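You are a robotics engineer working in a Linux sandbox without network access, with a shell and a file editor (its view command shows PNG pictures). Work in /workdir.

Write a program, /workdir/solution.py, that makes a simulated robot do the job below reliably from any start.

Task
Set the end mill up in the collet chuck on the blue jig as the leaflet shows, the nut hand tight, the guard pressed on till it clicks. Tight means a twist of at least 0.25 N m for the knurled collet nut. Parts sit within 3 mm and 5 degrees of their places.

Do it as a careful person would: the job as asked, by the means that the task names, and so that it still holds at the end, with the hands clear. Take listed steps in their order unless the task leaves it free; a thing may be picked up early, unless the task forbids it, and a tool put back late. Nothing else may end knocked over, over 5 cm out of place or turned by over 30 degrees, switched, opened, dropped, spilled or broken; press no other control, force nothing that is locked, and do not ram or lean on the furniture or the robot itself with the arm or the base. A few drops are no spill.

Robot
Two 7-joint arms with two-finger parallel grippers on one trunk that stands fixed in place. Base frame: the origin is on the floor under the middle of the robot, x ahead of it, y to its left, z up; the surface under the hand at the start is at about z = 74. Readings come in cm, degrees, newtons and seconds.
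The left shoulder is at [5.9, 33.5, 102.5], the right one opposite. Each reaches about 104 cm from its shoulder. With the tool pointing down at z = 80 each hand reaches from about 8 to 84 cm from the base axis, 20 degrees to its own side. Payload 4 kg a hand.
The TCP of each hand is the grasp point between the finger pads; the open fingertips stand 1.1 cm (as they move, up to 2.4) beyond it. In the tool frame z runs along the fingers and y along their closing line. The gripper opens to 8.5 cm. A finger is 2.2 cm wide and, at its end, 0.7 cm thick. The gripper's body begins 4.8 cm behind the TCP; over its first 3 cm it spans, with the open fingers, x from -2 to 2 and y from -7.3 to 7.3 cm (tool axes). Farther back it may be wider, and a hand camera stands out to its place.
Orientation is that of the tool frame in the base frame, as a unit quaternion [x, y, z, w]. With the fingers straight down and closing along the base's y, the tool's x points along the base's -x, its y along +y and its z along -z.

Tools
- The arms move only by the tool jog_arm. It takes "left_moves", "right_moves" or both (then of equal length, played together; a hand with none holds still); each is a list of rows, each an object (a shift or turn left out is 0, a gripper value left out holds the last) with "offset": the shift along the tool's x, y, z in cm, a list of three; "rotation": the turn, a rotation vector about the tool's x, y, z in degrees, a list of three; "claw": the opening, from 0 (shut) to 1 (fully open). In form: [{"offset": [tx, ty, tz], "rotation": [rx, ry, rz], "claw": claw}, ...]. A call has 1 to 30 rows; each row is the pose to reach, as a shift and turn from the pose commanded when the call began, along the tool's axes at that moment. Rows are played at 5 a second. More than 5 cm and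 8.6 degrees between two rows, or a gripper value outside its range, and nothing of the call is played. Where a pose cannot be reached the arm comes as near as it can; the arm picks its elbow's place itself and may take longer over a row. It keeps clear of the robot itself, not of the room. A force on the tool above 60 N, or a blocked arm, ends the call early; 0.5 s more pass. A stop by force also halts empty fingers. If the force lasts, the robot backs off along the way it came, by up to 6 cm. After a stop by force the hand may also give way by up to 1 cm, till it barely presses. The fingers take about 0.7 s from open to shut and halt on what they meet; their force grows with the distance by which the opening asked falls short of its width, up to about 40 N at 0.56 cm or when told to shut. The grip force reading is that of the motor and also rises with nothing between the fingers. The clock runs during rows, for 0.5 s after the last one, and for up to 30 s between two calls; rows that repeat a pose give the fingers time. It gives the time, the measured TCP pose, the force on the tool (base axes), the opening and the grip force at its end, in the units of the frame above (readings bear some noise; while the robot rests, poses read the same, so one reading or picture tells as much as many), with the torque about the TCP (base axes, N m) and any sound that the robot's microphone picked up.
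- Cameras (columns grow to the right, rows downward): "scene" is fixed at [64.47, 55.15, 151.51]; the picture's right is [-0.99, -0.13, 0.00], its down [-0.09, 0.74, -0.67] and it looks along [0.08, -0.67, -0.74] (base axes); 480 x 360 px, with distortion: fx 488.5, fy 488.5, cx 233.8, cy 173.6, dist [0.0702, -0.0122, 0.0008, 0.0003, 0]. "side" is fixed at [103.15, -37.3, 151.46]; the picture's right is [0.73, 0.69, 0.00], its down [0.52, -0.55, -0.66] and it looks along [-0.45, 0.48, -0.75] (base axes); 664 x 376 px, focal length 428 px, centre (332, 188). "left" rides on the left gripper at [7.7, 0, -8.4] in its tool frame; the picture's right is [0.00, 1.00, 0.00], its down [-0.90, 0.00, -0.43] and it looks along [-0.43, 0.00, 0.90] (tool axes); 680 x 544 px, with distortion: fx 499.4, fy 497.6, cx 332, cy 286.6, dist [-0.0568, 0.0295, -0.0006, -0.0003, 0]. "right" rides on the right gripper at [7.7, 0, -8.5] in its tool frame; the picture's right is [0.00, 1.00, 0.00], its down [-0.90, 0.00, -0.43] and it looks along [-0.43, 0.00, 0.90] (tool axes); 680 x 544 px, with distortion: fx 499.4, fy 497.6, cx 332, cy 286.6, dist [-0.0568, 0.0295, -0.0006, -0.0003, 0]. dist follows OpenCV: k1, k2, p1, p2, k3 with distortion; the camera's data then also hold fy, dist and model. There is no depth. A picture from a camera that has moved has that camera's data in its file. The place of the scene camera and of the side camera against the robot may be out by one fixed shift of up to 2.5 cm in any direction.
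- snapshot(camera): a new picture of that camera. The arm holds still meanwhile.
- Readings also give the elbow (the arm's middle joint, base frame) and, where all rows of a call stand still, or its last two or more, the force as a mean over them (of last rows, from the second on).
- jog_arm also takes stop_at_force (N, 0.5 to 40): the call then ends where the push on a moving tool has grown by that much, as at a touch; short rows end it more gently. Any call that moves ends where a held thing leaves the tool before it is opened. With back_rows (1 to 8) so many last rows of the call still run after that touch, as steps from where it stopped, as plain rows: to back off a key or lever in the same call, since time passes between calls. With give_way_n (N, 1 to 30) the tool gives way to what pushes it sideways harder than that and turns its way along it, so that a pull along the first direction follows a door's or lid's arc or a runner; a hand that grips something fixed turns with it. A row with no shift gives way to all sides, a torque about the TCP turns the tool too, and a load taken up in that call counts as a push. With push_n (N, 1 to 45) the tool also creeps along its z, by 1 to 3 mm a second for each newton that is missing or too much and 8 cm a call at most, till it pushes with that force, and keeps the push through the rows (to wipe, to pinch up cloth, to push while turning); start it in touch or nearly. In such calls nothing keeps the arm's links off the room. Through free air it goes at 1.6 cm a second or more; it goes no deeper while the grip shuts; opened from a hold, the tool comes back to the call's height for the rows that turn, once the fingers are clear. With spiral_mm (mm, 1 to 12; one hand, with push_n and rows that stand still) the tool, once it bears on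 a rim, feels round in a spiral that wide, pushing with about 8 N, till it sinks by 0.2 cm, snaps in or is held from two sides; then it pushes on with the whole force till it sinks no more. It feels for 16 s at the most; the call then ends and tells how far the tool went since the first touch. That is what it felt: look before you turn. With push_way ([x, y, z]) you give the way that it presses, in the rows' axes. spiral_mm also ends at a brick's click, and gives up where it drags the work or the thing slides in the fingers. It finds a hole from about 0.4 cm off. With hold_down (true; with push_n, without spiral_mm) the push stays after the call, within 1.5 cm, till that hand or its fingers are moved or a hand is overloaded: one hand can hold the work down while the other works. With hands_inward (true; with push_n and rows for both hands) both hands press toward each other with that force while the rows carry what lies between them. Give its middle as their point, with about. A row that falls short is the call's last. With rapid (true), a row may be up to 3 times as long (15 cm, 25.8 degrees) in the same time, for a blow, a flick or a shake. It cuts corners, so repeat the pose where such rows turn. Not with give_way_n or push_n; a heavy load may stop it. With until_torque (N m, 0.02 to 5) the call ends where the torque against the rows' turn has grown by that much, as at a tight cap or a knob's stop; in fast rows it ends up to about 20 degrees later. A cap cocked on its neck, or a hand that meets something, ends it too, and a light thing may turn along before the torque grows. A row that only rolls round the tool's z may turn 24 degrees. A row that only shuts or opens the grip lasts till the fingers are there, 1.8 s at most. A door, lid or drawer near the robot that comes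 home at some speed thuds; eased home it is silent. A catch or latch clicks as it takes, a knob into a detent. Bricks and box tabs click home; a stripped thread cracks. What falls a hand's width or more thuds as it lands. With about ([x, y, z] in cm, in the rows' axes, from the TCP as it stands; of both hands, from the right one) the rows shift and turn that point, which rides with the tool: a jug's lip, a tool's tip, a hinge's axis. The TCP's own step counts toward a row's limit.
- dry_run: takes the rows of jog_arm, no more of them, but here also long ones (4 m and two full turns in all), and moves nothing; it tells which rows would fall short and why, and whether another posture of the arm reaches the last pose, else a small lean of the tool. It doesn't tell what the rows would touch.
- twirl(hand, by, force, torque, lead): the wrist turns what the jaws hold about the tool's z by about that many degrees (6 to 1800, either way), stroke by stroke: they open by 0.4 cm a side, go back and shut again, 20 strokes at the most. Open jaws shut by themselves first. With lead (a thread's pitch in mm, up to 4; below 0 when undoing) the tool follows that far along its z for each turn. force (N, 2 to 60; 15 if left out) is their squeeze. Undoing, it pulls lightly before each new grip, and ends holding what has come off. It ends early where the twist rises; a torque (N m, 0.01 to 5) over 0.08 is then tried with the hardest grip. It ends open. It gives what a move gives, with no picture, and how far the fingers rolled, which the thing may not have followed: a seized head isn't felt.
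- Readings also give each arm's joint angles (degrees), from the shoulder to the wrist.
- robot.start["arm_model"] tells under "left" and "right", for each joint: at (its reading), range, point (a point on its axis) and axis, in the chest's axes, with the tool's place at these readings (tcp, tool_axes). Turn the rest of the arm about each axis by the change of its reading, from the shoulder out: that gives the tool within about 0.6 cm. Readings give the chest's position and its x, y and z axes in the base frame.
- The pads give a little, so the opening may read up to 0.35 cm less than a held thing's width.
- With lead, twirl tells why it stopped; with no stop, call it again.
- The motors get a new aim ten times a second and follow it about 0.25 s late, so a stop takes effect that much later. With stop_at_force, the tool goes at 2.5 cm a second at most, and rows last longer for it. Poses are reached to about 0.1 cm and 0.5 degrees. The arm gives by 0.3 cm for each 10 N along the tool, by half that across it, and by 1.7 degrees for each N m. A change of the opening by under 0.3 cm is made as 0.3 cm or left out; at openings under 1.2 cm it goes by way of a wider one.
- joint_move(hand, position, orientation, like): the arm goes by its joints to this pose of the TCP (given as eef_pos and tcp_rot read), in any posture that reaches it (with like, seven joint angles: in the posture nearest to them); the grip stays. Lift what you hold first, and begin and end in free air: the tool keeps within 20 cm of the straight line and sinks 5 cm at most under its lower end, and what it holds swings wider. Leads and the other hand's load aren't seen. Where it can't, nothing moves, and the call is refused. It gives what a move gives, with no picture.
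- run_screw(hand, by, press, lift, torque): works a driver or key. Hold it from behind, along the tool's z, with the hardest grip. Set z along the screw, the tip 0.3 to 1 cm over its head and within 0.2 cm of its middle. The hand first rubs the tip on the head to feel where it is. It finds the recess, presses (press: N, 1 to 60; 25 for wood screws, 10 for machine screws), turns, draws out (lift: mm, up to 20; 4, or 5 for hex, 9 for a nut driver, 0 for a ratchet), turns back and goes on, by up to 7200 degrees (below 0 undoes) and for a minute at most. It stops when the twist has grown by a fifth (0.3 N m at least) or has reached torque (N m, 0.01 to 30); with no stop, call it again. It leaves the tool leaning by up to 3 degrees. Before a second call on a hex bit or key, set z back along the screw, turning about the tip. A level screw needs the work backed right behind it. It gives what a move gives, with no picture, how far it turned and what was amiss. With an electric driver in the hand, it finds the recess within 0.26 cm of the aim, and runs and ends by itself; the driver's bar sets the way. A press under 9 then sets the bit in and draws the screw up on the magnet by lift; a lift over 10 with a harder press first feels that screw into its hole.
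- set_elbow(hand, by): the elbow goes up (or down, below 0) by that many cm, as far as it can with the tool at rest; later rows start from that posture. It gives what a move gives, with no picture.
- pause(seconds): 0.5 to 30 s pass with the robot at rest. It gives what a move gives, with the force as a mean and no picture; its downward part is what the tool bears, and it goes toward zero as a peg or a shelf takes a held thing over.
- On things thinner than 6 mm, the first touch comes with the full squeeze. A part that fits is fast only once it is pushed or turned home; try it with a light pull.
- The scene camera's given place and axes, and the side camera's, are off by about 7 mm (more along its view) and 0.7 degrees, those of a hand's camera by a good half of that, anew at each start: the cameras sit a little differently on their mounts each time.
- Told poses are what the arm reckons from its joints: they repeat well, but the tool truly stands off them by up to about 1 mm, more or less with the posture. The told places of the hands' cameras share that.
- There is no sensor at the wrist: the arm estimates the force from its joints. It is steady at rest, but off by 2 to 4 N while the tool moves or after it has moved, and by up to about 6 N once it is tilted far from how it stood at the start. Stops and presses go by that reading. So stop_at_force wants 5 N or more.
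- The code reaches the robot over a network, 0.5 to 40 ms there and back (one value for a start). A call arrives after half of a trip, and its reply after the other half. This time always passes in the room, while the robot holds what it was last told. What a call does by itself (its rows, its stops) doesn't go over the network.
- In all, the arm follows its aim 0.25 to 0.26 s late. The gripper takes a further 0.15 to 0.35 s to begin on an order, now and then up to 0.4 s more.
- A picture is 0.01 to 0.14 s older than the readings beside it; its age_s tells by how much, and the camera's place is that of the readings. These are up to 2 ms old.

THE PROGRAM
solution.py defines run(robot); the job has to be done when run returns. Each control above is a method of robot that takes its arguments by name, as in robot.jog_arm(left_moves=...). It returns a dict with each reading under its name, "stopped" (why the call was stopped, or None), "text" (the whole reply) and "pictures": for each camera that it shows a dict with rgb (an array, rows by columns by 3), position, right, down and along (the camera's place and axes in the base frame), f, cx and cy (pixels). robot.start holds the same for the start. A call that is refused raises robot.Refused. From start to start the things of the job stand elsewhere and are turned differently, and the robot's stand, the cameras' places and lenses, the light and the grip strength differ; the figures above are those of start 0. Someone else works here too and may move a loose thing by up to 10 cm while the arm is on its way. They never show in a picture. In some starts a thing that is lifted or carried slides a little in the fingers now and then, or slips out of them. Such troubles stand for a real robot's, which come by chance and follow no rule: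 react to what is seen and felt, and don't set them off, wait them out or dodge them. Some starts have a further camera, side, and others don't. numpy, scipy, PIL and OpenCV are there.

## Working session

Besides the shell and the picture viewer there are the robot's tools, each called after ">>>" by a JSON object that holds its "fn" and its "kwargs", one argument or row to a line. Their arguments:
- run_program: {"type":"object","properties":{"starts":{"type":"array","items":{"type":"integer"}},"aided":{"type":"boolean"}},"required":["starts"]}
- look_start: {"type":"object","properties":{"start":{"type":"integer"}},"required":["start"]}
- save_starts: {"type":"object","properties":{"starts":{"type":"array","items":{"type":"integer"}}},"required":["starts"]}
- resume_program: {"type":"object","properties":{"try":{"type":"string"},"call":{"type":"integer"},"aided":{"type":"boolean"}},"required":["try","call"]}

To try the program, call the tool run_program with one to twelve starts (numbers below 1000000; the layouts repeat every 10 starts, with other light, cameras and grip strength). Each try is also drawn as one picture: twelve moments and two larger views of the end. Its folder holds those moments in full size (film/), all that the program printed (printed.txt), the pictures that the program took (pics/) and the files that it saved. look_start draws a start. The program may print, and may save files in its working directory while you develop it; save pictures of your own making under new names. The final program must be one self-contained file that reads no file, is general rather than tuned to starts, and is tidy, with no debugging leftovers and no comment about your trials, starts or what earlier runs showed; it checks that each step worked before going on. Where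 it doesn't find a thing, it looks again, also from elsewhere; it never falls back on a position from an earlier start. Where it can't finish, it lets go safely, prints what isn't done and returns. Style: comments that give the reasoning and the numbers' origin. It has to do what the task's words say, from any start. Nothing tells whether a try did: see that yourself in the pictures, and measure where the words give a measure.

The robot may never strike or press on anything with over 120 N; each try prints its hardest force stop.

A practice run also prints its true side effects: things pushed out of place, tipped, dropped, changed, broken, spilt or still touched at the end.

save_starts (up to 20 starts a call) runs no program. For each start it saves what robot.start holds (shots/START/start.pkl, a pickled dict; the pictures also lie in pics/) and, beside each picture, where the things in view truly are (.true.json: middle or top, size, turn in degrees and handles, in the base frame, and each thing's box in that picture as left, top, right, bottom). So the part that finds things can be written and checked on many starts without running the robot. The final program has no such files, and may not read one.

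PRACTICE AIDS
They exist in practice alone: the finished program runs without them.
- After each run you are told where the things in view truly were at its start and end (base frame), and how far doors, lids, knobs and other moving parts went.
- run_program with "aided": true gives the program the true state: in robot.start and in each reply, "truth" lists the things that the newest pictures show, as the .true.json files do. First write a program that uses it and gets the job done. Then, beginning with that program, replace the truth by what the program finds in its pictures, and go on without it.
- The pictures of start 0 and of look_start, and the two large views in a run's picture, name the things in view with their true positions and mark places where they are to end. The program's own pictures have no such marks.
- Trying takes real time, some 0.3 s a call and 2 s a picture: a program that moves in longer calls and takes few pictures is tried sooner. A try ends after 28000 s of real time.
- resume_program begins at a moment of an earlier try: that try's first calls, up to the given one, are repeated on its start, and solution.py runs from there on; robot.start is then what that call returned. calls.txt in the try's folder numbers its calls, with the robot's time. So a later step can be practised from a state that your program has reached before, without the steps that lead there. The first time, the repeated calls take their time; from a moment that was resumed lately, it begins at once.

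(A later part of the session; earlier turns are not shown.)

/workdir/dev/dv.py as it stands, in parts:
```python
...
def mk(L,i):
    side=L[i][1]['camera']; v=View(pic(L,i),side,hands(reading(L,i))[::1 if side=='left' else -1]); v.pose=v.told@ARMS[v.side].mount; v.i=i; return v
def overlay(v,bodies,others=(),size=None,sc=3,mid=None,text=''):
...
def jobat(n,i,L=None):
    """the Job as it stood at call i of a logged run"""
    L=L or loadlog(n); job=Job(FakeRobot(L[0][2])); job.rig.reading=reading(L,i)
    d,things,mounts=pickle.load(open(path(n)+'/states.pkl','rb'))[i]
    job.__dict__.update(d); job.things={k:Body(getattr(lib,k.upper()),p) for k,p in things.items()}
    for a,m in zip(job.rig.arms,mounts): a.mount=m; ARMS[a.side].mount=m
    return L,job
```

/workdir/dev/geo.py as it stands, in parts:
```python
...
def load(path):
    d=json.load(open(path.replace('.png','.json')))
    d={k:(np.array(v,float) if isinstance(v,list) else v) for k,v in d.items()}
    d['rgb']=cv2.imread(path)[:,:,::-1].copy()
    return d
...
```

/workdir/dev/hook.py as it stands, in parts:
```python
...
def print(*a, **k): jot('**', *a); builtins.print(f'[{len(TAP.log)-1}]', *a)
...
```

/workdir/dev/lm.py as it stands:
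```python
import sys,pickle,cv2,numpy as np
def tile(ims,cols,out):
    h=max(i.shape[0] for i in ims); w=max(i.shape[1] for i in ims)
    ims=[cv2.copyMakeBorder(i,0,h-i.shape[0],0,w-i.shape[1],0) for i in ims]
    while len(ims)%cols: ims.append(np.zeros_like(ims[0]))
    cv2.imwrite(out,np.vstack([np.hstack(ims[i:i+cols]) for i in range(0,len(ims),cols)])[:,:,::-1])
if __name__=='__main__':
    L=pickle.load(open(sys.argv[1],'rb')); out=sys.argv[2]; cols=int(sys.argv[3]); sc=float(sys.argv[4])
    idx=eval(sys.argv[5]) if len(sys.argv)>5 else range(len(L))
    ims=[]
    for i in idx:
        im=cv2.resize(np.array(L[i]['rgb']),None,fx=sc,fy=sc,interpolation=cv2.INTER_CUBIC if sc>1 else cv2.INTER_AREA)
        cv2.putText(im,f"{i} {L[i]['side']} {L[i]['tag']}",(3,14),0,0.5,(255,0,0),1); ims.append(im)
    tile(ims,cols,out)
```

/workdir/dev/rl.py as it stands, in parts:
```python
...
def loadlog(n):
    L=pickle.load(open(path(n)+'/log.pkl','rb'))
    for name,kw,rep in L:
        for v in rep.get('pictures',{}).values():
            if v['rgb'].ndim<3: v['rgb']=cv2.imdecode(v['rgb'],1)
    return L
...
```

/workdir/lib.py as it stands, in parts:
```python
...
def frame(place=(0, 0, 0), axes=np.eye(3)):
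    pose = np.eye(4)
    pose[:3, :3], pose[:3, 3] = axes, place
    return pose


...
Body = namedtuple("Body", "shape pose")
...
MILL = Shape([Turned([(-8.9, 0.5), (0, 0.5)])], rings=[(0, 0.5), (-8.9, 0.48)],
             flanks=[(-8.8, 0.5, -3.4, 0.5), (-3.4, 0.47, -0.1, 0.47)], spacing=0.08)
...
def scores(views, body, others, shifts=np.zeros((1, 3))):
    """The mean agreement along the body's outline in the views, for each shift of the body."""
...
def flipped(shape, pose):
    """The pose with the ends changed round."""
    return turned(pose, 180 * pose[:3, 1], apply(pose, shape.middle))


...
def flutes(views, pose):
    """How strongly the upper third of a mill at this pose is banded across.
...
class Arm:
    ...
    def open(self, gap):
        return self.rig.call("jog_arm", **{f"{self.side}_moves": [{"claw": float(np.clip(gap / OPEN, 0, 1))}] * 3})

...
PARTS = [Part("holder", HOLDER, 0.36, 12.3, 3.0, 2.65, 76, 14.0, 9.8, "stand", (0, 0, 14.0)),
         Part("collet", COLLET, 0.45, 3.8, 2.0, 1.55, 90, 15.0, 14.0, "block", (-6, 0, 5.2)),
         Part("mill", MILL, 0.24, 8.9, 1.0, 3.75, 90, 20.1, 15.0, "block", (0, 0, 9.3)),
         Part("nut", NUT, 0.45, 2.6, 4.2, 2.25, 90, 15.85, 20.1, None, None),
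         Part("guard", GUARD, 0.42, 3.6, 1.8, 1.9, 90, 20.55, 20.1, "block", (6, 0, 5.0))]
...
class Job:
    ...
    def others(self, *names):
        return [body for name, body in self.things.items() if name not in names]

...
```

```bash
cd /workdir && awk '/guard gap/{f=1} f' runs/034_start46/notes.txt | grep -v -E 'surveyed' | cut -c1-210 | head -24; echo; awk '/mill gap/{f=1} f' runs/034_start47/notes.txt | grep -v -E 'surveyed|candidate|^\[[0-9]+ [0-9]+s\] $' | cut -c1-230
```

```text
[418 2067s] guard gap 1.80   T [72.4, -31.9, 77.2] -86.0 0 [75.4, 79.0]
   >> 420 ['heard: thud, thud', 'stopped in row 8 (right hand): the held thing left the tool']
[420 2077s] guard slipped @[ 72.43 -11.12  98.27] yaw 46.0 axis [ 0.29  0.3  -0.91]   T [80.5, 2.5, 75.8] 86.0 61 [74.0, 77.5]
[420 2077s] 
** To put the guard in place: the guard slipped out of the fingers.
[426 2105s] guard candidate 0.69 [ 72.21 -30.65  78.19] [-0.03  0.48  0.88]   T [80.8, 2.7, 74.9] -4.0 90 [73.8, 76.0]
[426 2105s] guard candidate 0.63 [80.85  2.95 74.8 ] [ 0.11  0.99 -0.  ]   T [80.8, 2.7, 74.9] -4.0 90 [73.8, 76.0]
[426 2105s] guard candidate 0.41 [70.33 -2.81 75.64] [-1.   -0.01  0.07]   T [80.8, 2.7, 74.9] -4.0 90 [73.8, 76.0]
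[433 2149s] guard candidate 0.36 [ 72.22 -31.69  78.35] [-0.  0.  1.]   T [80.8, 2.7, 74.9] -4.0 90 [73.8, 76.0]
[433 2149s] guard candidate 0.32 [ 72.29 -31.68  76.77] [0.01 0.01 1.  ]   T [80.8, 2.7, 74.9] -4.0 90 [73.8, 76.0]
[443 2209s] guard candidate 0.64 [80.79  2.86 74.88] [ 0.09  1.   -0.  ]   T [80.8, 2.7, 74.9] -4.0 90 [73.8, 76.0]
[443 2209s] guard candidate 0.18 [79.27  2.14 75.12] [0.95 0.01 0.32]   T [80.8, 2.7, 74.9] -4.0 90 [73.8, 76.0]
[443 2209s] guard candidate 0.18 [83.73  3.97 74.88] [-0.1   0.99 -0.  ]   T [80.8, 2.7, 74.9] -4.0 90 [73.8, 76.0]
[443 2209s] guard found 0.64 @[80.58  0.92 74.87] yaw 84.0 axis [-0.11 -0.99  0.  ] [80.77  2.71 74.87] False   T [80.8, 2.7, 74.9] -4.0 90 [73.8, 76.0]
[443 2258s] 
** To put the guard in place: there is no room to take the guard.
[451 2319s] guard candidate 0.66 [80.81  2.81 74.81] [0.12 0.99 0.  ]   T [80.8, 2.7, 74.9] -4.0 90 [73.8, 76.0]
[451 2319s] guard candidate 0.32 [83.96  0.59 74.92] [-0.29  0.96  0.  ]   T [80.8, 2.7, 74.9] -4.0 90 [73.8, 76.0]
[451 2319s] guard candidate 0.24 [85.91  4.9  74.89] [-0.13  0.99 -0.  ]   T [80.8, 2.7, 74.9] -4.0 90 [73.8, 76.0]
[460 2363s] guard candidate 0.65 [80.79  2.83 74.9 ] [0.09 1.   0.  ]   T [80.8, 2.7, 74.9] -4.0 90 [73.8, 76.0]
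[460 2363s] guard candidate 0.18 [83.74  3.98 74.89] [-0.11  0.99 -0.  ]   T [80.8, 2.7, 74.9] -4.0 90 [73.8, 76.0]
[460 2363s] guard candidate 0.18 [79.29  2.14 75.1 ] [0.95 0.01 0.32]   T [80.8, 2.7, 74.9] -4.0 90 [73.8, 76.0]
[460 2364s] guard found 0.65 @[80.59  0.92 74.87] yaw 83.7 axis [-0.11 -0.99  0.  ] [80.79  2.71 74.87] False   T [80.8, 2.7, 74.9] -4.0 90 [73.8, 76.0]
[460 2409s] 

[170 995s] mill gap 1.01   T [72.1, -25.8, 78.9] -64.0 0 [74.4, 83.3]
[174 1010s] mill held 0.60 @[ 73.09   1.95 100.08] yaw 20.3 axis [-0.3 -0.3] [73.14  1.99 91.18] expected [73.05  1.85 90.87]   T [73.0, 2.1, 95.6] -44.0 0 [91.2, 100.1]
** To put the mill in place: TEST put back.
   >> 179 ['stopped in row 4 (right hand): the force on the tool changed by as much as was asked']
[179 1039s] mill lowered @[ 71.99 -25.8   85.47] yaw -0.2 axis [ 0.1 -0.1] to go [ 0.03 -0.04  2.39] [-0.7 -1.5 -1.8]   T [72.0, -25.6, 81.0] -64.0 0 [76.6, 85.5]
   >> 180 ['the right tool went since the first touch: [0.09, -0.22, -2.19]', 'stopped in row 3 (right hand): it sank and bears again, or is held from two sides']
[180 1075s] mill felt @[ 72.1  -26.    83.28] yaw 0.0 axis [ 0.1 -0.1] to go [ 0.15 -0.25  0.2 ] [-1.3  0.7 -2.4]   T [72.1, -25.9, 78.9] -64.0 1 [74.4, 83.3]
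[195 1176s] mill found 0.52 @[ 71.83 -25.95  74.23] yaw -180.0 axis [-0. -0. -1.] [ 71.85 -25.94  78.68] False   T [72.0, -25.9, 78.8] -64.0 0 [74.4, 83.3]
[195 1179s] plan 18.80 right 50.07 @[ 71.2  -26.72  83.16] yaw -130.1 axis [ 0.45  0.54 -0.71] then @[ 55.   -20.48  75.53] yaw 90.0 axis [ 0.    0.71 -0.71]
[198 1214s] mill measured 0.47 @[ 71.92 -25.84  74.22] yaw 178.5 axis [-0. -0. -1.]   T [72.0, -25.9, 78.8] -64.0 0 [74.4, 83.3]
[198 1217s] plan 18.87 right 48.55 @[ 71.27 -26.59  83.15] yaw -131.6 axis [ 0.47  0.53 -0.71] then @[ 55.   -20.48  75.53] yaw 90.0 axis [ 0.    0.71 -0.71]
[202 1230s] mill measured 0.72 @[ 72.13 -25.64  74.22] yaw 177.0 axis [-0. -0. -1.]   T [72.0, -25.9, 78.8] -64.0 0 [74.4, 83.3]
[205 1238s] mill gap 1.01   T [72.0, -25.9, 78.9] -64.0 0 [74.4, 83.3]
[211 1288s] mill lowered @[ 55.03 -11.53  75.42] yaw -0.2 axis [ 0.  1. -0.] to go [0.03 0.02 0.02] [ 1.4  0.3 -2.6]   T [55.1, -16.1, 75.8] 180.0 90 [75.1, 76.4]
[240 1448s] mill found 0.63 @[ 54.51 -20.43  74.42] yaw -90.2 axis [ 0.01 -1.   -0.  ] [ 54.45 -15.98  74.42] False   T [54.5, -15.9, 74.5] -180.0 90 [73.8, 75.2]
[240 1454s] plan 14.76 right 90.71 @[ 54.47 -17.78  76.67] yaw -89.3 axis [-0.  0. -1.] then @[72.6  -0.24 91.31] yaw -54.3 axis [0.17 0.98 0.  ]
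[244 1470s] mill measured 0.67 @[ 54.39 -20.44  74.41] yaw -91.4 axis [-0.01 -1.   -0.  ]   T [54.5, -15.9, 74.5] -180.0 90 [73.8, 75.2]
[244 1479s] plan 14.88 right 89.70 @[ 54.41 -17.79  76.67] yaw -90.3 axis [ 0.  0. -1.] then @[72.6  -0.25 91.31] yaw -54.3 axis [0.17 0.98 0.  ]
[247 1489s] mill measured 0.04 @[ 54.69 -20.83  74.42] yaw -93.2 axis [-0.04 -1.   -0.  ]   T [61.6, -14.0, 74.5] 10.0 90 [74.0, 75.0]
** To put the mill in place: the mill is no longer where it was.
[274 1631s] mill found 0.74 @[ 64.43 -18.09  74.39] yaw 100.1 axis [ 0.17 -0.99  0.  ] [ 63.69 -13.71  74.39] False   T [63.7, -13.7, 74.5] -170.0 90 [73.8, 75.2]
[274 1636s] plan 18.95 right 99.57 @[ 64.07 -15.97  76.76] yaw -80.4 axis [-0.03  0.21 -0.98] then @[72.58 -0.36 91.81] yaw 80.0 axis [ 0.17  0.96 -0.21]
[278 1671s] mill measured 0.74 @[ 64.38 -18.14  74.38] yaw 100.0 axis [ 0.16 -0.99  0.  ]   T [63.7, -13.7, 74.5] -170.0 90 [73.8, 75.2]
[278 1676s] plan 19.19 right 99.43 @[ 64.02 -16.02  76.76] yaw -80.6 axis [-0.03  0.21 -0.98] then @[72.58 -0.37 91.81] yaw 80.0 axis [ 0.17  0.96 -0.21]
[281 1690s] mill measured 0.57 @[ 64.39 -17.99  74.36] yaw 99.8 axis [ 0.17 -0.99  0.  ]   T [63.7, -13.7, 74.5] -170.0 90 [73.8, 75.2]
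[284 1697s] mill gap 1.01   T [63.8, -13.6, 74.5] -170.0 90 [73.8, 75.2]
[290 1730s] mill held 0.61 @[72.95  2.12 99.6 ] yaw -100.2 axis [-0.2 -0.3] [72.98  2.16 90.7 ] expected [72.96  2.02 90.9 ]   T [73.0, 1.9, 95.4] 14.0 1 [91.0, 99.9]
[290 1730s] mill BIAS [-0.29 -0.13  0.  ]   T [73.0, 1.9, 95.4] 14.0 1 [91.0, 99.9]
   >> 292 ['stopped in row 8 (right hand): the force on the tool changed by as much as was asked']
[292 1738s] mill lowered @[72.7   1.86 97.61] yaw -100.0 axis [-0.1 -0.4] to go [-0.    0.02  3.75] [ 0.9  0.  -3.3]   T [72.8, 1.7, 93.5] 14.0 0 [89.0, 97.9]
   >> 293 ['the right tool went since the first touch: [-0.33, 0.29, -0.78]', 'heard: thud, thud', 'stopped in row 3 (right hand): the held thing left the tool']
[293 1748s] mill slipped @[72.   -0.32 94.82] yaw 79.6 axis [ 0.17  0.96 -0.21]   T [76.4, 19.5, 74.8] -169.0 88 [74.0, 75.6]
** To put the mill in place: the mill slipped out of the fingers.
[299 1775s] mill inspected 0.04 @[73.43  2.22 93.33] yaw 180.0 axis [-0.1  0.1] [ 0.43  0.24 -0.63]   T [93.7, 22.0, 74.5] 8.0 90 [73.8, 75.2]
[313 1852s] mill found 0.45 @[75.1  21.35 74.63] yaw -97.8 axis [ 0.33  0.95 -0.  ] [73.65 17.14 74.63] False   T [93.7, 22.0, 74.5] 8.0 90 [73.8, 75.2]
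** To put the mill in place: there is no room to take the mill.
[411 2521s] mill found 0.23 @[ 83.91 -16.83  74.01] yaw -180.0 axis [ 0.  0. -1.] [ 83.91 -16.83  78.46] False   T [93.7, 22.0, 74.5] 8.0 90 [73.8, 75.2]
[411 2524s] plan 67.64 right 60.00 @[ 83.4  -17.72  82.93] yaw 60.0 axis [ 0.35  0.61 -0.71] then @[ 55.   -20.48  75.53] yaw -90.0 axis [ 0.    0.71 -0.71]
[417 2549s] mill measured 0.10 @[ 83.49 -16.44  74.01] yaw -177.0 axis [ 0.  0. -1.]   T [93.7, 22.0, 74.5] 8.0 90 [73.8, 75.2]
** To put the mill in place: the mill is no longer where it was.
[431 2632s] mill found 0.34 @[ 82.26 -16.27  74.36] yaw 157.8 axis [-0.93  0.36  0.  ] [ 86.41 -17.87  74.36] False   T [93.7, 22.0, 74.5] 8.0 90 [73.8, 75.2]
[431 2634s] plan 24.54 right -21.00 @[ 83.46 -16.74  76.53] yaw 159.0 axis [ 0.6  -0.23 -0.77] then @[72.25 -0.06 92.68] yaw 70.0 axis [ 0.26  0.72 -0.64]
[435 2643s] mill measured 0.77 @[ 82.13 -16.33  74.38] yaw 158.9 axis [-0.94  0.34  0.  ]   T [93.7, 22.0, 74.5] 8.0 90 [73.8, 75.2]
[435 2645s] plan 24.19 right -19.91 @[ 83.34 -16.77  76.53] yaw 160.1 axis [ 0.6  -0.22 -0.77] then @[72.26 -0.04 92.68] yaw 70.0 axis [ 0.26  0.72 -0.64]
[438 2657s] mill measured 0.34 @[ 82.39 -16.5   74.38] yaw 158.8 axis [-0.95  0.32  0.  ]   T [93.7, 22.0, 74.5] 8.0 90 [73.8, 75.2]
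[441 2664s] mill gap 0.00   T [93.7, 22.0, 74.5] 8.0 90 [73.8, 75.2]
** To put the mill in place: the jaws missed the mill.
[465 2818s] mill found 0.27 @[ 85.42 -17.73  74.49] yaw -14.9 axis [-0.97  0.26 -0.  ] [ 89.72 -18.88  74.49] False   T [93.7, 22.0, 74.5] 8.0 90 [73.8, 75.2]
[465 2820s] plan 20.06 right -15.05 @[ 86.67 -18.06  76.53] yaw 165.0 axis [ 0.62 -0.17 -0.77] then @[72.3   0.06 92.68] yaw 70.0 axis [ 0.26  0.72 -0.64]
[469 2843s] mill measured 0.73 @[ 85.46 -17.85  74.51] yaw -15.5 axis [-0.97  0.25 -0.  ]   T [93.7, 22.0, 74.5] 8.0 90 [73.8, 75.2]
[469 2845s] plan 19.71 right -14.65 @[ 86.7  -18.17  76.53] yaw 165.4 axis [ 0.62 -0.16 -0.77] then @[72.3   0.08 92.68] yaw 70.0 axis [ 0.26  0.72 -0.64]
   >> 471 ['stopped in row 12 (right hand): the force on the tool changed by as much as was asked']
[472 2861s] mill measured 0.44 @[ 85.9  -18.    74.51] yaw -14.1 axis [-0.97  0.23 -0.  ]   T [93.7, 22.0, 74.5] 8.0 90 [73.8, 75.2]
[475 2868s] mill gap 0.00   T [93.7, 22.0, 74.5] 8.0 90 [73.8, 75.2]
** To put the mill in place: the jaws missed the mill.
[493 2973s] mill found 0.29 @[ 89.08 -18.94  74.35] yaw 166.9 axis [-0.98  0.19  0.  ] [ 93.45 -19.8   74.35] False   T [93.7, 22.0, 74.5] 8.0 90 [73.8, 75.2]
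[493 2974s] plan 22.31 right -11.18 @[ 90.35 -19.19  76.53] yaw 168.8 axis [ 0.63 -0.12 -0.77] then @[72.25 -0.07 92.68] yaw 70.0 axis [ 0.26  0.72 -0.64]
[497 2989s] mill measured 0.67 @[ 89.47 -19.16  74.37] yaw 168.3 axis [-0.99  0.17  0.  ]   T [93.7, 22.0, 74.5] 8.0 90 [73.8, 75.2]
[497 2990s] plan 21.71 right -9.76 @[ 90.74 -19.38  76.53] yaw 170.2 axis [ 0.63 -0.11 -0.77] then @[72.26 -0.05 92.68] yaw 70.0 axis [ 0.26  0.72 -0.64]
   >> 502 ['stopped in row 11 (right hand): the force on the tool changed by as much as was asked']
[503 3010s] mill measured 0.49 @[ 89.77 -19.15  74.38] yaw 169.7 axis [-0.99  0.14  0.  ]   T [93.7, 22.0, 74.5] 8.0 90 [73.8, 75.2]
   >> 505 ['stopped in row 5 (right hand): the force on the tool changed by as much as was asked']
** To put the mill in place: the hand touched something on its way to the mill.
[546 3306s] mill found 0.29 @[69.78 -3.14 84.  ] yaw -3.1 axis [ 0. -0.] [69.78 -3.14 79.55] False   T [93.7, 22.0, 74.5] 8.0 90 [73.8, 75.2]
[546 3313s] plan 6.91 right 56.90 @[69.44 -3.65 83.  ] yaw 56.9 axis [ 0.23  0.35 -0.91] then @[72.69  1.44 92.96] yaw 60.0 axis [ 0.21  0.37 -0.91]
[551 3350s] mill measured 0.23 @[69.81 -2.69 84.  ] yaw -1.5 axis [ 0. -0.]   T [93.7, 22.0, 74.5] 8.0 90 [73.8, 75.2]
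[551 3358s] plan 7.48 right 58.49 @[69.49 -3.21 83.  ] yaw 58.5 axis [ 0.22  0.36 -0.91] then @[72.69  1.44 92.96] yaw 60.0 axis [ 0.21  0.37 -0.91]
[555 3381s] mill measured 0.27 @[70.02 -2.28 84.  ] yaw -1.5 axis [ 0. -0.]   T [93.7, 22.0, 74.5] 8.0 90 [73.8, 75.2]
[558 3391s] mill gap 0.00   T [93.7, 22.0, 74.5] 8.0 90 [73.8, 75.2]
** To put the mill in place: the jaws missed the mill.
[634 3906s] mill found 0.26 @[60.18 14.38 74.47] yaw -7.4 axis [-0.95  0.31 -0.  ] [64.4  12.98 74.47] False   T [93.7, 22.0, 74.5] 8.0 90 [73.8, 75.2]
[634 3908s] plan 81.65 left -18.35 @[61.13 14.07 76.67] yaw -18.3 axis [ 0. -0. -1.] then @[55.   20.55 76.7 ] yaw 90.0 axis [ 0. -0. -1.]
[639 3939s] mill measured 0.37 @[59.67 14.58 74.47] yaw -7.9 axis [-0.95  0.32 -0.  ]   T [93.7, 22.0, 74.5] 8.0 90 [73.8, 75.2]
[639 3941s] plan 75.43 left -18.86 @[60.62 14.26 76.67] yaw -18.9 axis [ 0. -0. -1.] then @[55.   20.55 76.7 ] yaw 90.0 axis [ 0. -0. -1.]
[645 3951s] mill measured 0.43 @[60.03 14.47 74.47] yaw -6.9 axis [-0.95  0.32 -0.  ]   T [93.7, 22.0, 74.5] 8.0 90 [73.8, 75.2]
[648 3958s] mill gap 0.00   T [93.7, 22.0, 74.5] 8.0 90 [73.8, 75.2]
** To put the mill in place: the jaws missed the mill.
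[709 4382s] mill found 0.30 @[69.76 -3.12 84.01] yaw 1.5 axis [-0. -0.] [69.76 -3.12 79.56] False   T [93.7, 22.0, 74.5] 8.0 90 [73.8, 75.2]
[709 4390s] plan 8.16 right 31.52 @[69.24 -3.44 83.01] yaw 31.5 axis [ 0.36  0.22 -0.91] then @[72.69  1.44 92.96] yaw 60.0 axis [ 0.21  0.37 -0.91]
[714 4426s] mill measured 0.36 @[70.04 -2.69 84.01] yaw 3.0 axis [-0. -0.]   T [93.7, 22.0, 74.5] 8.0 90 [73.8, 75.2]
[714 4433s] plan 9.99 right 33.04 @[69.53 -3.03 83.01] yaw 33.0 axis [ 0.35  0.23 -0.91] then @[72.69  1.44 92.96] yaw 60.0 axis [ 0.21  0.37 -0.91]
[718 4449s] mill measured 0.26 @[70.18 -2.44 84.01] yaw 3.1 axis [-0. -0.]   T [93.7, 22.0, 74.5] 8.0 90 [73.8, 75.2]
[721 4456s] mill gap 0.00   T [93.7, 22.0, 74.5] 8.0 90 [73.8, 75.2]
** To put the mill in place: the jaws missed the mill.
[781 4839s] mill found 0.27 @[66.53 -3.84 74.45] yaw 4.9 axis [-1.    0.01  0.  ] [70.98 -3.89 74.45] False   T [93.7, 22.0, 74.5] 8.0 90 [73.8, 75.2]
** To put the mill in place: there is no room to take the mill.
[796 4971s] mill found 0.47 @[70.77  8.37 74.52] yaw -106.4 axis [-0.33 -0.94 -0.  ] [72.24 12.57 74.52] False   T [93.7, 22.0, 74.5] 8.0 90 [73.8, 75.2]
** Not done: put the mill in place, put the nut in place, tighten the nut, put the guard in place, press the guard on.
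```

```bash
cd /workdir && grep -l -E 'leant|hardest press' runs/*/notes.txt; awk '/mill gap/{n++} n>=1' runs/034_start44/notes.txt | grep -v -E 'surveyed|^\[[0-9]+ [0-9]+s\] $' | cut -c1-230 | head -32; cat > /tmp/s2.py <<'EOF'
from dv import *
L=loadlog('runs/034_start44')
for i in range(208,226):
    n,kw,r=L[i]
    if n=='snapshot': continue
    print(i,n,len(kw.get('right_moves',[])),r.get('right_eef_pos'),r.get('right_elbow'),r.get('right_joint angles'),'L',r.get('left_eef_pos'),r.get('left_elbow'),r.get('stopped'))
EOF
./py /tmp/s2.py; cat dev/rl.py | head -40
```

```text
runs/034_start44/notes.txt
[177 851s] mill gap 1.00   T [70.0, -19.6, 78.9] -98.0 0 [74.4, 83.3]
[181 862s] mill held 0.54 @[73.15  1.87 99.79] yaw -0.3 axis [-0.4 -0.1] [73.22  1.89 90.89] expected [73.22  1.87 90.71]   T [73.1, 2.0, 95.4] -99.0 0 [90.9, 99.8]
** To put the mill in place: TEST put back.
[186 889s] mill lowered @[ 70.04 -19.61  83.32] yaw -0.4 axis [-0.2  0.1] to go [-0.01  0.01  0.12] [1.7 0.2 0.1]   T [69.9, -19.5, 78.9] -99.0 0 [74.4, 83.3]
[194 922s] mill candidate 0.57 [ 70.09 -19.52  78.76] [ 0.    0.02 -1.  ]   T [69.9, -19.6, 78.8] -99.0 0 [74.4, 83.3]
[194 922s] mill candidate 0.49 [ 85.96 -24.78  74.51] [-0.99  0.17 -0.  ]   T [69.9, -19.6, 78.8] -99.0 0 [74.4, 83.3]
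[194 922s] mill candidate 0.01 [ 82.95 -14.17  74.48] [-0.11 -0.99 -0.  ]   T [69.9, -19.6, 78.8] -99.0 0 [74.4, 83.3]
[203 967s] mill candidate 0.55 [ 70.08 -19.58  78.88] [ 0.  0. -1.]   T [69.9, -19.6, 78.8] -99.0 0 [74.4, 83.3]
[203 967s] mill found 0.55 @[ 70.09 -19.55  74.43] yaw 180.0 axis [ 0.  0. -1.] [ 70.08 -19.58  78.88] False   T [69.9, -19.6, 78.8] -99.0 0 [74.4, 83.3]
[203 970s] plan 19.70 right 60.10 @[ 69.57 -20.49  83.35] yaw 59.9 axis [ 0.35  0.62 -0.7 ] then @[ 52.76 -15.88  75.53] yaw -120.0 axis [ 0.35  0.61 -0.71]
[207 994s] mill measured 0.39 @[ 70.   -19.76  74.43] yaw 178.5 axis [ 0.  0. -1.]   T [69.9, -19.6, 78.8] -99.0 0 [74.4, 83.3]
[207 997s] plan 19.75 right 58.57 @[ 69.45 -20.68  83.35] yaw 58.4 axis [ 0.37  0.61 -0.7 ] then @[ 52.76 -15.88  75.53] yaw -120.0 axis [ 0.35  0.61 -0.71]
[211 1011s] mill measured 0.47 @[ 70.04 -19.67  74.42] yaw 178.4 axis [ 0.  0. -1.]   T [69.9, -19.6, 78.8] -99.0 0 [74.4, 83.3]
[214 1019s] mill gap 1.00   T [70.0, -19.6, 78.9] -99.0 1 [74.4, 83.3]
   >> 219 ['the right upper arm leant on something, up to 72 N', 'hardest press of base, trunk or arm so far: 70 N', 'stopped in row 5 (right hand): the arm was blocked (upper arm on something outside)']
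[219 1052s] mill lowered @[57.14 -7.07 85.39] yaw -27.6 axis [ 0.47  0.88 -0.01] to go [-0.08  1.08  9.99] [7.6 7.9 5.8]   T [55.0, -10.8, 85.5] 152.0 90 [84.8, 86.2]
   >> 220 ['the right upper arm leant on something, up to 58 N', 'hardest press of base, trunk or arm so far: 70 N', 'stopped in row 1 (right hand): the arm was blocked (upper arm on something outside)']
[220 1053s] mill felt @[56.67 -8.38 83.83] yaw -26.6 axis [ 0.48  0.88 -0.06] to go [-0.55 -0.24  8.43] [-2.7 -4.3 -6.4]   T [54.5, -12.2, 84.1] 146.0 87 [83.2, 85.0]
   >> 221 ['the right upper arm leant on something, up to 37 N', 'heard: thud', 'hardest press of base, trunk or arm so far: 70 N']
   >> 222 ['the right upper arm leant on something, up to 25 N', 'hardest press of base, trunk or arm so far: 70 N']
   >> 223 ['hardest press of base, trunk or arm so far: 70 N']
   >> 224 ['hardest press of base, trunk or arm so far: 70 N']
   >> 226 ['hardest press of base, trunk or arm so far: 70 N']
   >> 227 ['hardest press of base, trunk or arm so far: 70 N']
[228 1100s] mill candidate 0.70 [ 54.6  -12.25  74.53] [-0.49 -0.87 -0.  ]   T [54.5, -12.2, 74.5] 151.0 90 [73.8, 75.2]
[228 1100s] mill candidate 0.38 [ 66.62 -23.05  76.41] [ 0.15  0.99 -0.01]   T [54.5, -12.2, 74.5] 151.0 90 [73.8, 75.2]
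[228 1100s] mill candidate 0.35 [ 67.73 -15.62  76.38] [-0.15 -0.99 -0.01]   T [54.5, -12.2, 74.5] 151.0 90 [73.8, 75.2]
   >> 229 ['hardest press of base, trunk or arm so far: 70 N']
   >> 230 ['hardest press of base, trunk or arm so far: 70 N']
   >> 232 ['hardest press of base, trunk or arm so far: 70 N']
   >> 233 ['hardest press of base, trunk or arm so far: 70 N']
   >> 235 ['hardest press of base, trunk or arm so far: 70 N']
208 jog_arm 3 [69.56, -20.53, 95.36] [32.09, -44.39, 133.49] [-22.4, 43.0, -26.6, 83.6, -35.2, 41.4, 89.3] L [66.34, 12.78, 97.65] [30.0, 42.39, 135.82] None
209 jog_arm 1 [69.49, -20.6, 95.43] [31.69, -44.4, 133.79] [-22.7, 42.4, -26.9, 85.0, -36.3, 39.5, 88.9] L [66.34, 12.79, 97.65] [30.0, 42.39, 135.82] None
210 jog_arm 8 [69.46, -20.71, 87.55] [35.1, -46.79, 129.51] [-24.2, 50.4, -29.3, 88.3, -38.5, 31.5, 97.9] L [66.34, 12.78, 97.65] [30.0, 42.39, 135.82] None
212 jog_arm 1 [69.41, -20.53, 86.56] [35.51, -46.8, 129.1] [-24.0, 51.1, -29.6, 89.1, -38.8, 29.4, 98.6] L [66.34, 12.78, 97.65] [30.0, 42.39, 135.82] None
213 jog_arm 9 [69.56, -20.59, 83.36] [36.88, -48.21, 126.7] [-25.1, 55.4, -31.4, 89.3, -39.0, 26.3, 101.8] L [66.34, 12.78, 97.65] [30.0, 42.39, 135.82] None
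214 jog_arm 3 [69.54, -20.57, 83.35] [36.88, -48.21, 126.7] [-25.1, 55.4, -31.4, 89.3, -39.0, 26.3, 101.7] L [66.34, 12.78, 97.65] [30.0, 42.39, 135.82] None
215 jog_arm 7 [69.45, -20.57, 96.91] [31.1, -43.7, 134.52] [-21.7, 40.8, -25.4, 84.1, -36.7, 41.6, 87.8] L [66.34, 12.78, 97.64] [30.0, 42.39, 135.82] None
216 jog_arm 2 [69.42, -20.65, 101.31] [29.52, -42.7, 136.02] [-21.1, 37.5, -24.2, 80.6, -35.1, 47.0, 83.0] L [66.34, 12.78, 97.64] [30.0, 42.39, 135.82] None
217 joint_move 0 [52.83, -15.9, 101.33] [17.47, -39.3, 142.49] [-26.1, 18.5, -29.2, 112.2, -51.2, 38.4, -82.1] L [66.34, 12.78, 97.65] [30.0, 42.39, 135.82] None
218 jog_arm 6 [52.65, -15.76, 86.32] [29.71, -52.1, 131.51] [-37.4, 47.1, -50.8, 122.2, -78.0, 5.4, -38.4] L [66.35, 12.81, 97.63] [30.0, 42.39, 135.82] None
219 jog_arm 30 [52.9, -14.91, 86.5] [30.21, -54.11, 129.69] [-39.6, 50.4, -57.4, 122.4, -77.5, -1.9, -34.8] L [66.15, 12.58, 97.82] [29.9, 42.2, 135.91] stopped in row 5 (right hand): the arm was blocked (upper arm on something outside); the commanded pose is now the measured one
220 jog_arm 3 [52.35, -16.11, 85.35] [30.31, -53.11, 130.3] [-38.2, 49.3, -55.9, 123.0, -78.1, -3.5, -35.3] L [66.24, 12.43, 97.96] [29.91, 42.41, 135.78] stopped in row 1 (right hand): the arm was blocked (upper arm on something outside); the commanded pose is now the measured one
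221 jog_arm 3 [52.51, -15.69, 85.79] [30.3, -53.61, 130.0] [-38.8, 49.9, -57.4, 122.9, -77.0, -4.5, -35.6] L [66.13, 12.32, 97.97] [30.01, 42.3, 135.79] None
222 jog_arm 4 [52.57, -16.16, 96.1] [20.19, -39.61, 141.5] [-22.7, 22.2, -27.6, 117.4, -57.1, 29.2, -69.8] L [66.14, 12.25, 97.98] [30.01, 42.3, 135.79] None
223 joint_move 0 [51.68, -16.43, 99.88] [17.9, -38.4, 142.5] [-20.5, 18.8, -56.5, 109.8, 41.7, 39.4, -49.3] L [66.15, 12.25, 97.99] [30.01, 42.3, 135.79] None
224 jog_arm 3 [51.67, -16.44, 99.87] [17.9, -38.4, 142.5] [-20.5, 18.8, -56.5, 109.9, 41.7, 39.4, -49.4] L [66.15, 12.26, 97.99] [30.01, 42.3, 135.79] None
"""replay-log helpers"""
import sys,pickle,glob; sys.path[:0]=['/workdir','/workdir/dev']
import numpy as np, cv2
from lm import tile
np.set_printoptions(suppress=True,precision=2,linewidth=200)
def path(n): return glob.glob(f'/workdir/runs/{int(n):03d}_*')[0] if str(n).isdigit() else n
def loadlog(n):
    L=pickle.load(open(path(n)+'/log.pkl','rb'))
    for name,kw,rep in L:
        for v in rep.get('pictures',{}).values():
            if v['rgb'].ndim<3: v['rgb']=cv2.imdecode(v['rgb'],1)
    return L
def pic(L,i): return next(iter(L[i][2]['pictures'].values()))
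def reading(L,i):
    while 'left_eef_pos' not in L[i][2]: i-=1
    return L[i][2]
def truth(L,i): return {t['name'].split()[-1]:t for t in L[i][2].get('truth',[])}
if __name__=='__main__':
    L=loadlog(sys.argv[1]); idx=eval(sys.argv[4]) if len(sys.argv)>4 else range(len(L)); sc=float(sys.argv[3]); ims=[]
    for i in idx:
        if i>=len(L) or L[i][0]!='snapshot': continue
        im=cv2.resize(pic(L,i)['rgb'],None,fx=sc,fy=sc,interpolation=cv2.INTER_CUBIC if sc>1 else cv2.INTER_AREA)
        cv2.putText(im,f"{i} {L[i][1]['camera']}",(3,14),0,0.5,(255,0,0),1); ims.append(im)
    tile(ims,int(sys.argv[2]),'/tmp/a.png')
```

```bash
cd /workdir && cat > dev/elb.py <<'EOF'
import sys,pickle,glob,numpy as np
np.set_printoptions(suppress=True,precision=1,linewidth=200)
for f in sorted(sum([glob.glob(a+'/log.pkl') for a in sys.argv[1:]],[])):
    L=pickle.load(open(f,'rb')); R=[(i,n,r) for i,(n,kw,r) in enumerate(L) if 'right_elbow' in r]
    out=f.split('/')[1]
    for s,sg in (('right',-1),('left',1)):
        y=np.array([sg*r[s+'_elbow'][1] for _,_,r in R]); k=y.argmax(); j6=np.array([r[s+'_joint angles'][5] for _,_,r in R])
        out+=f" | {s} max {y.max():.1f} (call {R[k][0]}) n>47: {(y>47).sum():3d} min {y.min():.1f} j6min {j6.min():.0f} (call {R[j6.argmin()][0]})"
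    print(out, 'LEANT' if any('leant' in r.get('text','') for _,_,r in R) else '')
EOF
python3 dev/elb.py 'runs/026*' 'runs/027*' 'runs/028*' 'runs/029*' 'runs/03*'; cat dev/kin.py
```

```text
026_start11 | right max 48.7 (call 0) n>47:   2 min 13.7 j6min 14 (call 159) | left max 44.5 (call 43) n>47:   0 min 25.3 j6min 30 (call 62) 
026_start12 | right max 48.3 (call 0) n>47:   2 min 13.8 j6min 29 (call 33) | left max 42.6 (call 61) n>47:   0 min 25.1 j6min 30 (call 62) 
026_start13 | right max 48.5 (call 0) n>47:   2 min 13.8 j6min 21 (call 118) | left max 42.6 (call 60) n>47:   0 min 25.1 j6min 30 (call 62) 
026_start14 | right max 47.4 (call 0) n>47:   2 min 13.4 j6min 28 (call 36) | left max 43.9 (call 42) n>47:   0 min 25.2 j6min 30 (call 66) 
026_start15 | right max 46.6 (call 225) n>47:   0 min 13.8 j6min 28 (call 71) | left max 42.5 (call 18) n>47:   0 min 24.9 j6min 30 (call 18) 
026_start16 | right max 52.6 (call 0) n>47:   2 min 13.6 j6min 27 (call 124) | left max 42.6 (call 18) n>47:   0 min 25.1 j6min 29 (call 43) 
026_start17 | right max 52.9 (call 0) n>47:   2 min 13.5 j6min 29 (call 35) | left max 42.6 (call 42) n>47:   0 min 24.8 j6min 30 (call 18) 
026_start18 | right max 44.8 (call 242) n>47:   0 min 13.7 j6min 29 (call 35) | left max 42.6 (call 18) n>47:   0 min 25.3 j6min 30 (call 62) 
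026_start19 | right max 47.3 (call 216) n>47:   2 min 13.5 j6min 29 (call 36) | left max 43.0 (call 40) n>47:   0 min 24.4 j6min 29 (call 43) 
026_start20 | right max 44.9 (call 93) n>47:   0 min 21.9 j6min 29 (call 47) | left max 50.1 (call 235) n>47:   7 min 25.0 j6min 30 (call 65) 
027_start20 | right max 46.1 (call 264) n>47:   0 min 12.4 j6min -3 (call 60) | left max 42.6 (call 185) n>47:   0 min 18.6 j6min 23 (call 168) 
028_start21 | right max 43.2 (call 8) n>47:   0 min 22.3 j6min 29 (call 35) | left max 44.7 (call 75) n>47:   0 min 24.4 j6min 29 (call 18) 
028_start22 | right max 47.9 (call 216) n>47:   2 min 13.4 j6min 2 (call 321) | left max 43.7 (call 60) n>47:   0 min 20.1 j6min 27 (call 69) 
028_start23 | right max 49.1 (call 238) n>47:  13 min 22.1 j6min -62 (call 134) | left max 43.7 (call 56) n>47:   0 min 18.1 j6min 21 (call 64) 
029_start21 | right max 44.8 (call 254) n>47:   0 min 13.6 j6min 8 (call 473) | left max 46.3 (call 74) n>47:   0 min 21.0 j6min 30 (call 140) 
030_start23 | right max 45.6 (call 100) n>47:   0 min 13.4 j6min 11 (call 21) | left max 43.2 (call 325) n>47:   0 min 42.2 j6min 30 (call 0) 
032_start34 | right max 44.9 (call 224) n>47:   0 min 13.7 j6min 27 (call 128) | left max 43.9 (call 40) n>47:   0 min 25.0 j6min 30 (call 67) 
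032_start35 | right max 51.3 (call 0) n>47:   2 min 13.8 j6min 0 (call 253) | left max 43.4 (call 20) n>47:   0 min 24.9 j6min 29 (call 42) 
032_start36 | right max 47.1 (call 0) n>47:   2 min 13.5 j6min 24 (call 118) | left max 43.3 (call 20) n>47:   0 min 24.7 j6min 29 (call 43) 
032_start37 | right max 52.5 (call 0) n>47:   3 min 13.9 j6min 29 (call 35) | left max 43.2 (call 22) n>47:   0 min 25.2 j6min 30 (call 20) 
032_start38 | right max 44.5 (call 251) n>47:   0 min 13.6 j6min 29 (call 33) | left max 43.3 (call 25) n>47:   0 min 24.8 j6min 30 (call 18) 
032_start39 | right max 51.3 (call 0) n>47:   2 min 13.5 j6min 29 (call 33) | left max 43.3 (call 20) n>47:   0 min 24.7 j6min 29 (call 18) 
032_start40 | right max 47.2 (call 0) n>47:   2 min 13.5 j6min 27 (call 35) | left max 43.1 (call 20) n>47:   0 min 24.7 j6min 30 (call 72) 
032_start41 | right max 52.6 (call 288) n>47:   5 min 13.6 j6min 11 (call 182) | left max 44.4 (call 44) n>47:   0 min 25.1 j6min 30 (call 20) 
032_start42 | right max 44.7 (call 223) n>47:   0 min 13.6 j6min 29 (call 33) | left max 43.4 (call 253) n>47:   0 min 25.1 j6min 30 (call 62) 
032_start43 | right max 45.4 (call 228) n>47:   0 min 13.6 j6min 20 (call 132) | left max 43.7 (call 71) n>47:   0 min 25.2 j6min 30 (call 72) 
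032_start44 | right max 48.3 (call 0) n>47:   2 min 13.9 j6min 30 (call 33) | left max 43.8 (call 42) n>47:   0 min 24.8 j6min 29 (call 18) 
032_start45 | right max 52.5 (call 0) n>47:   2 min 13.8 j6min 27 (call 176) | left max 43.4 (call 21) n>47:   0 min 24.6 j6min 29 (call 19) 
033_start41 | right max 28.5 (call 22) n>47:   0 min 27.5 j6min 57 (call 5) | left max 42.5 (call 2) n>47:   0 min 42.4 j6min 30 (call 0) 
034_start41 | right max 47.0 (call 196) n>47:   1 min 13.8 j6min 14 (call 327) | left max 44.4 (call 45) n>47:   0 min 25.1 j6min 29 (call 91) 
034_start44 | right max 54.1 (call 219) n>47:   8 min 13.4 j6min -4 (call 221) | left max 44.0 (call 76) n>47:   0 min 25.0 j6min 30 (call 18) LEANT
034_start46 | right max 48.9 (call 0) n>47:   4 min 13.8 j6min 10 (call 321) | left max 44.6 (call 634) n>47:   0 min 25.2 j6min 28 (call 60) 
034_start47 | right max 51.9 (call 0) n>47:   5 min 22.1 j6min 26 (call 204) | left max 44.4 (call 688) n>47:   0 min 22.5 j6min 29 (call 710) 
034_start48 | right max 51.1 (call 0) n>47:   5 min 12.7 j6min 14 (call 286) | left max 44.2 (call 67) n>47:   0 min 21.9 j6min 26 (call 77) 
import numpy as np, pickle
from scipy.spatial.transform import Rotation as Rot
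from scipy.optimize import least_squares
from base import ori
S=pickle.load(open('/workdir/shots/0/start.pkl','rb')); CH=np.array(S['chest position'])
def fk(side,q):
    m=S['arm_model'][side]; P=np.array(m['point']); A=np.array(m['axis']); A=A/np.linalg.norm(A,axis=1)[:,None]
    R=np.eye(3); t=np.zeros(3); pts=[]; ax=[]
    for i in range(7):
        pts.append(R@P[i]+t+CH); ax.append(R@A[i])
        Ri=Rot.from_rotvec(A[i]*np.radians(q[i]-m['at'][i])).as_matrix()
        t=R@(P[i]-Ri@P[i])+t; R=R@Ri
    return R@np.array(m['tcp'])+t+CH, Rot.from_matrix(R@np.array(m['tool_axes']).T), np.array(pts), np.array(ax)
def jac(side,q):
    p,R,P,A=fk(side,q); return np.vstack([np.cross(A,p-P).T/100,A.T]),p,R,P
def track(side,q,p1,R1,n=40):
    q=np.array(q,float); p0,R0,_,_=fk(side,q); rv=(R1*R0.inv()).as_rotvec(); Q=[]
    for k in range(1,n+1):
        pt=p0+(np.array(p1)-p0)*k/n; Rt=Rot.from_rotvec(rv*k/n)*R0
        for it in range(4):
            J,p,R,_=jac(side,q); e=np.r_[(pt-p)/100,(Rt*R.inv()).as_rotvec()]
            q=q+np.degrees(J.T@np.linalg.solve(J@J.T+1e-5*np.eye(6),e))
        Q.append(q)
    return np.array(Q)
def ik(side,p,R,like,w=0.003):
    def f(q):
        pp,RR,_,_=fk(side,q); return np.r_[pp-p,(RR*R.inv()).as_rotvec(degrees=True),w*(q-like)]
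    return least_squares(f,np.array(like,float)).x
```

```bash
cd /workdir && grep -h -o -E "stopped in row [0-9]+ \([a-z ]+\): .*" runs/*/notes.txt | sed -E 's/row [0-9]+//; s/[0-9]+(\.[0-9]+)?/N/g' | cut -c1-130 | sort | uniq -c | sort -rn; cat > /tmp/f7.py <<'EOF'
from dv import *
P=PARTS[2]; ims=[]
for run,rng,top in (('runs/034_start44',range(187,204),(70.08,-19.58,83.3)),('runs/034_start47',range(181,196),(71.9,-25.9,83.2))):
    L=loadlog(run); _,job=jobat(run,rng[-1],L); pose=frame(top)
    for i in rng:
        if L[i][0]=='snapshot':
            v=mk(L,i); ims.append(overlay(v,[Body(P.shape,pose)],job.others('mill'),size=200,sc=1.6,text=f"{flutes([v],pose):.2f} {flutes([v],flipped(MILL,pose)):.2f} {scores([v],Body(P.shape,pose),job.others('mill'))[0]:.2f}"))
tile(ims,5,'/tmp/a.png')
EOF
./py /tmp/f7.py
```

```text
    134 stopped in  (right hand): the torque grew by the amount asked']
     66 stopped in  (right hand): the force on the tool changed by as much as was asked']
     28 stopped in  (left hand): the force on the tool changed by as much as was asked']
     14 stopped in  (right hand): the held thing left the tool']
      8 stopped in  (right hand): it sank and bears again, or is held from two sides']
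      3 stopped in  (right hand): the arm was blocked']
      3 stopped in  (left hand): the held thing left the tool']
      2 stopped in  (right hand): the arm was blocked (upper arm on something outside)']
      2 stopped in  (right hand): it sank and bears again, or is held from two sides; the commanded pose is now the measured one
      1 stopped in  (left hand): it sank and bears again, or is held from two sides']
```

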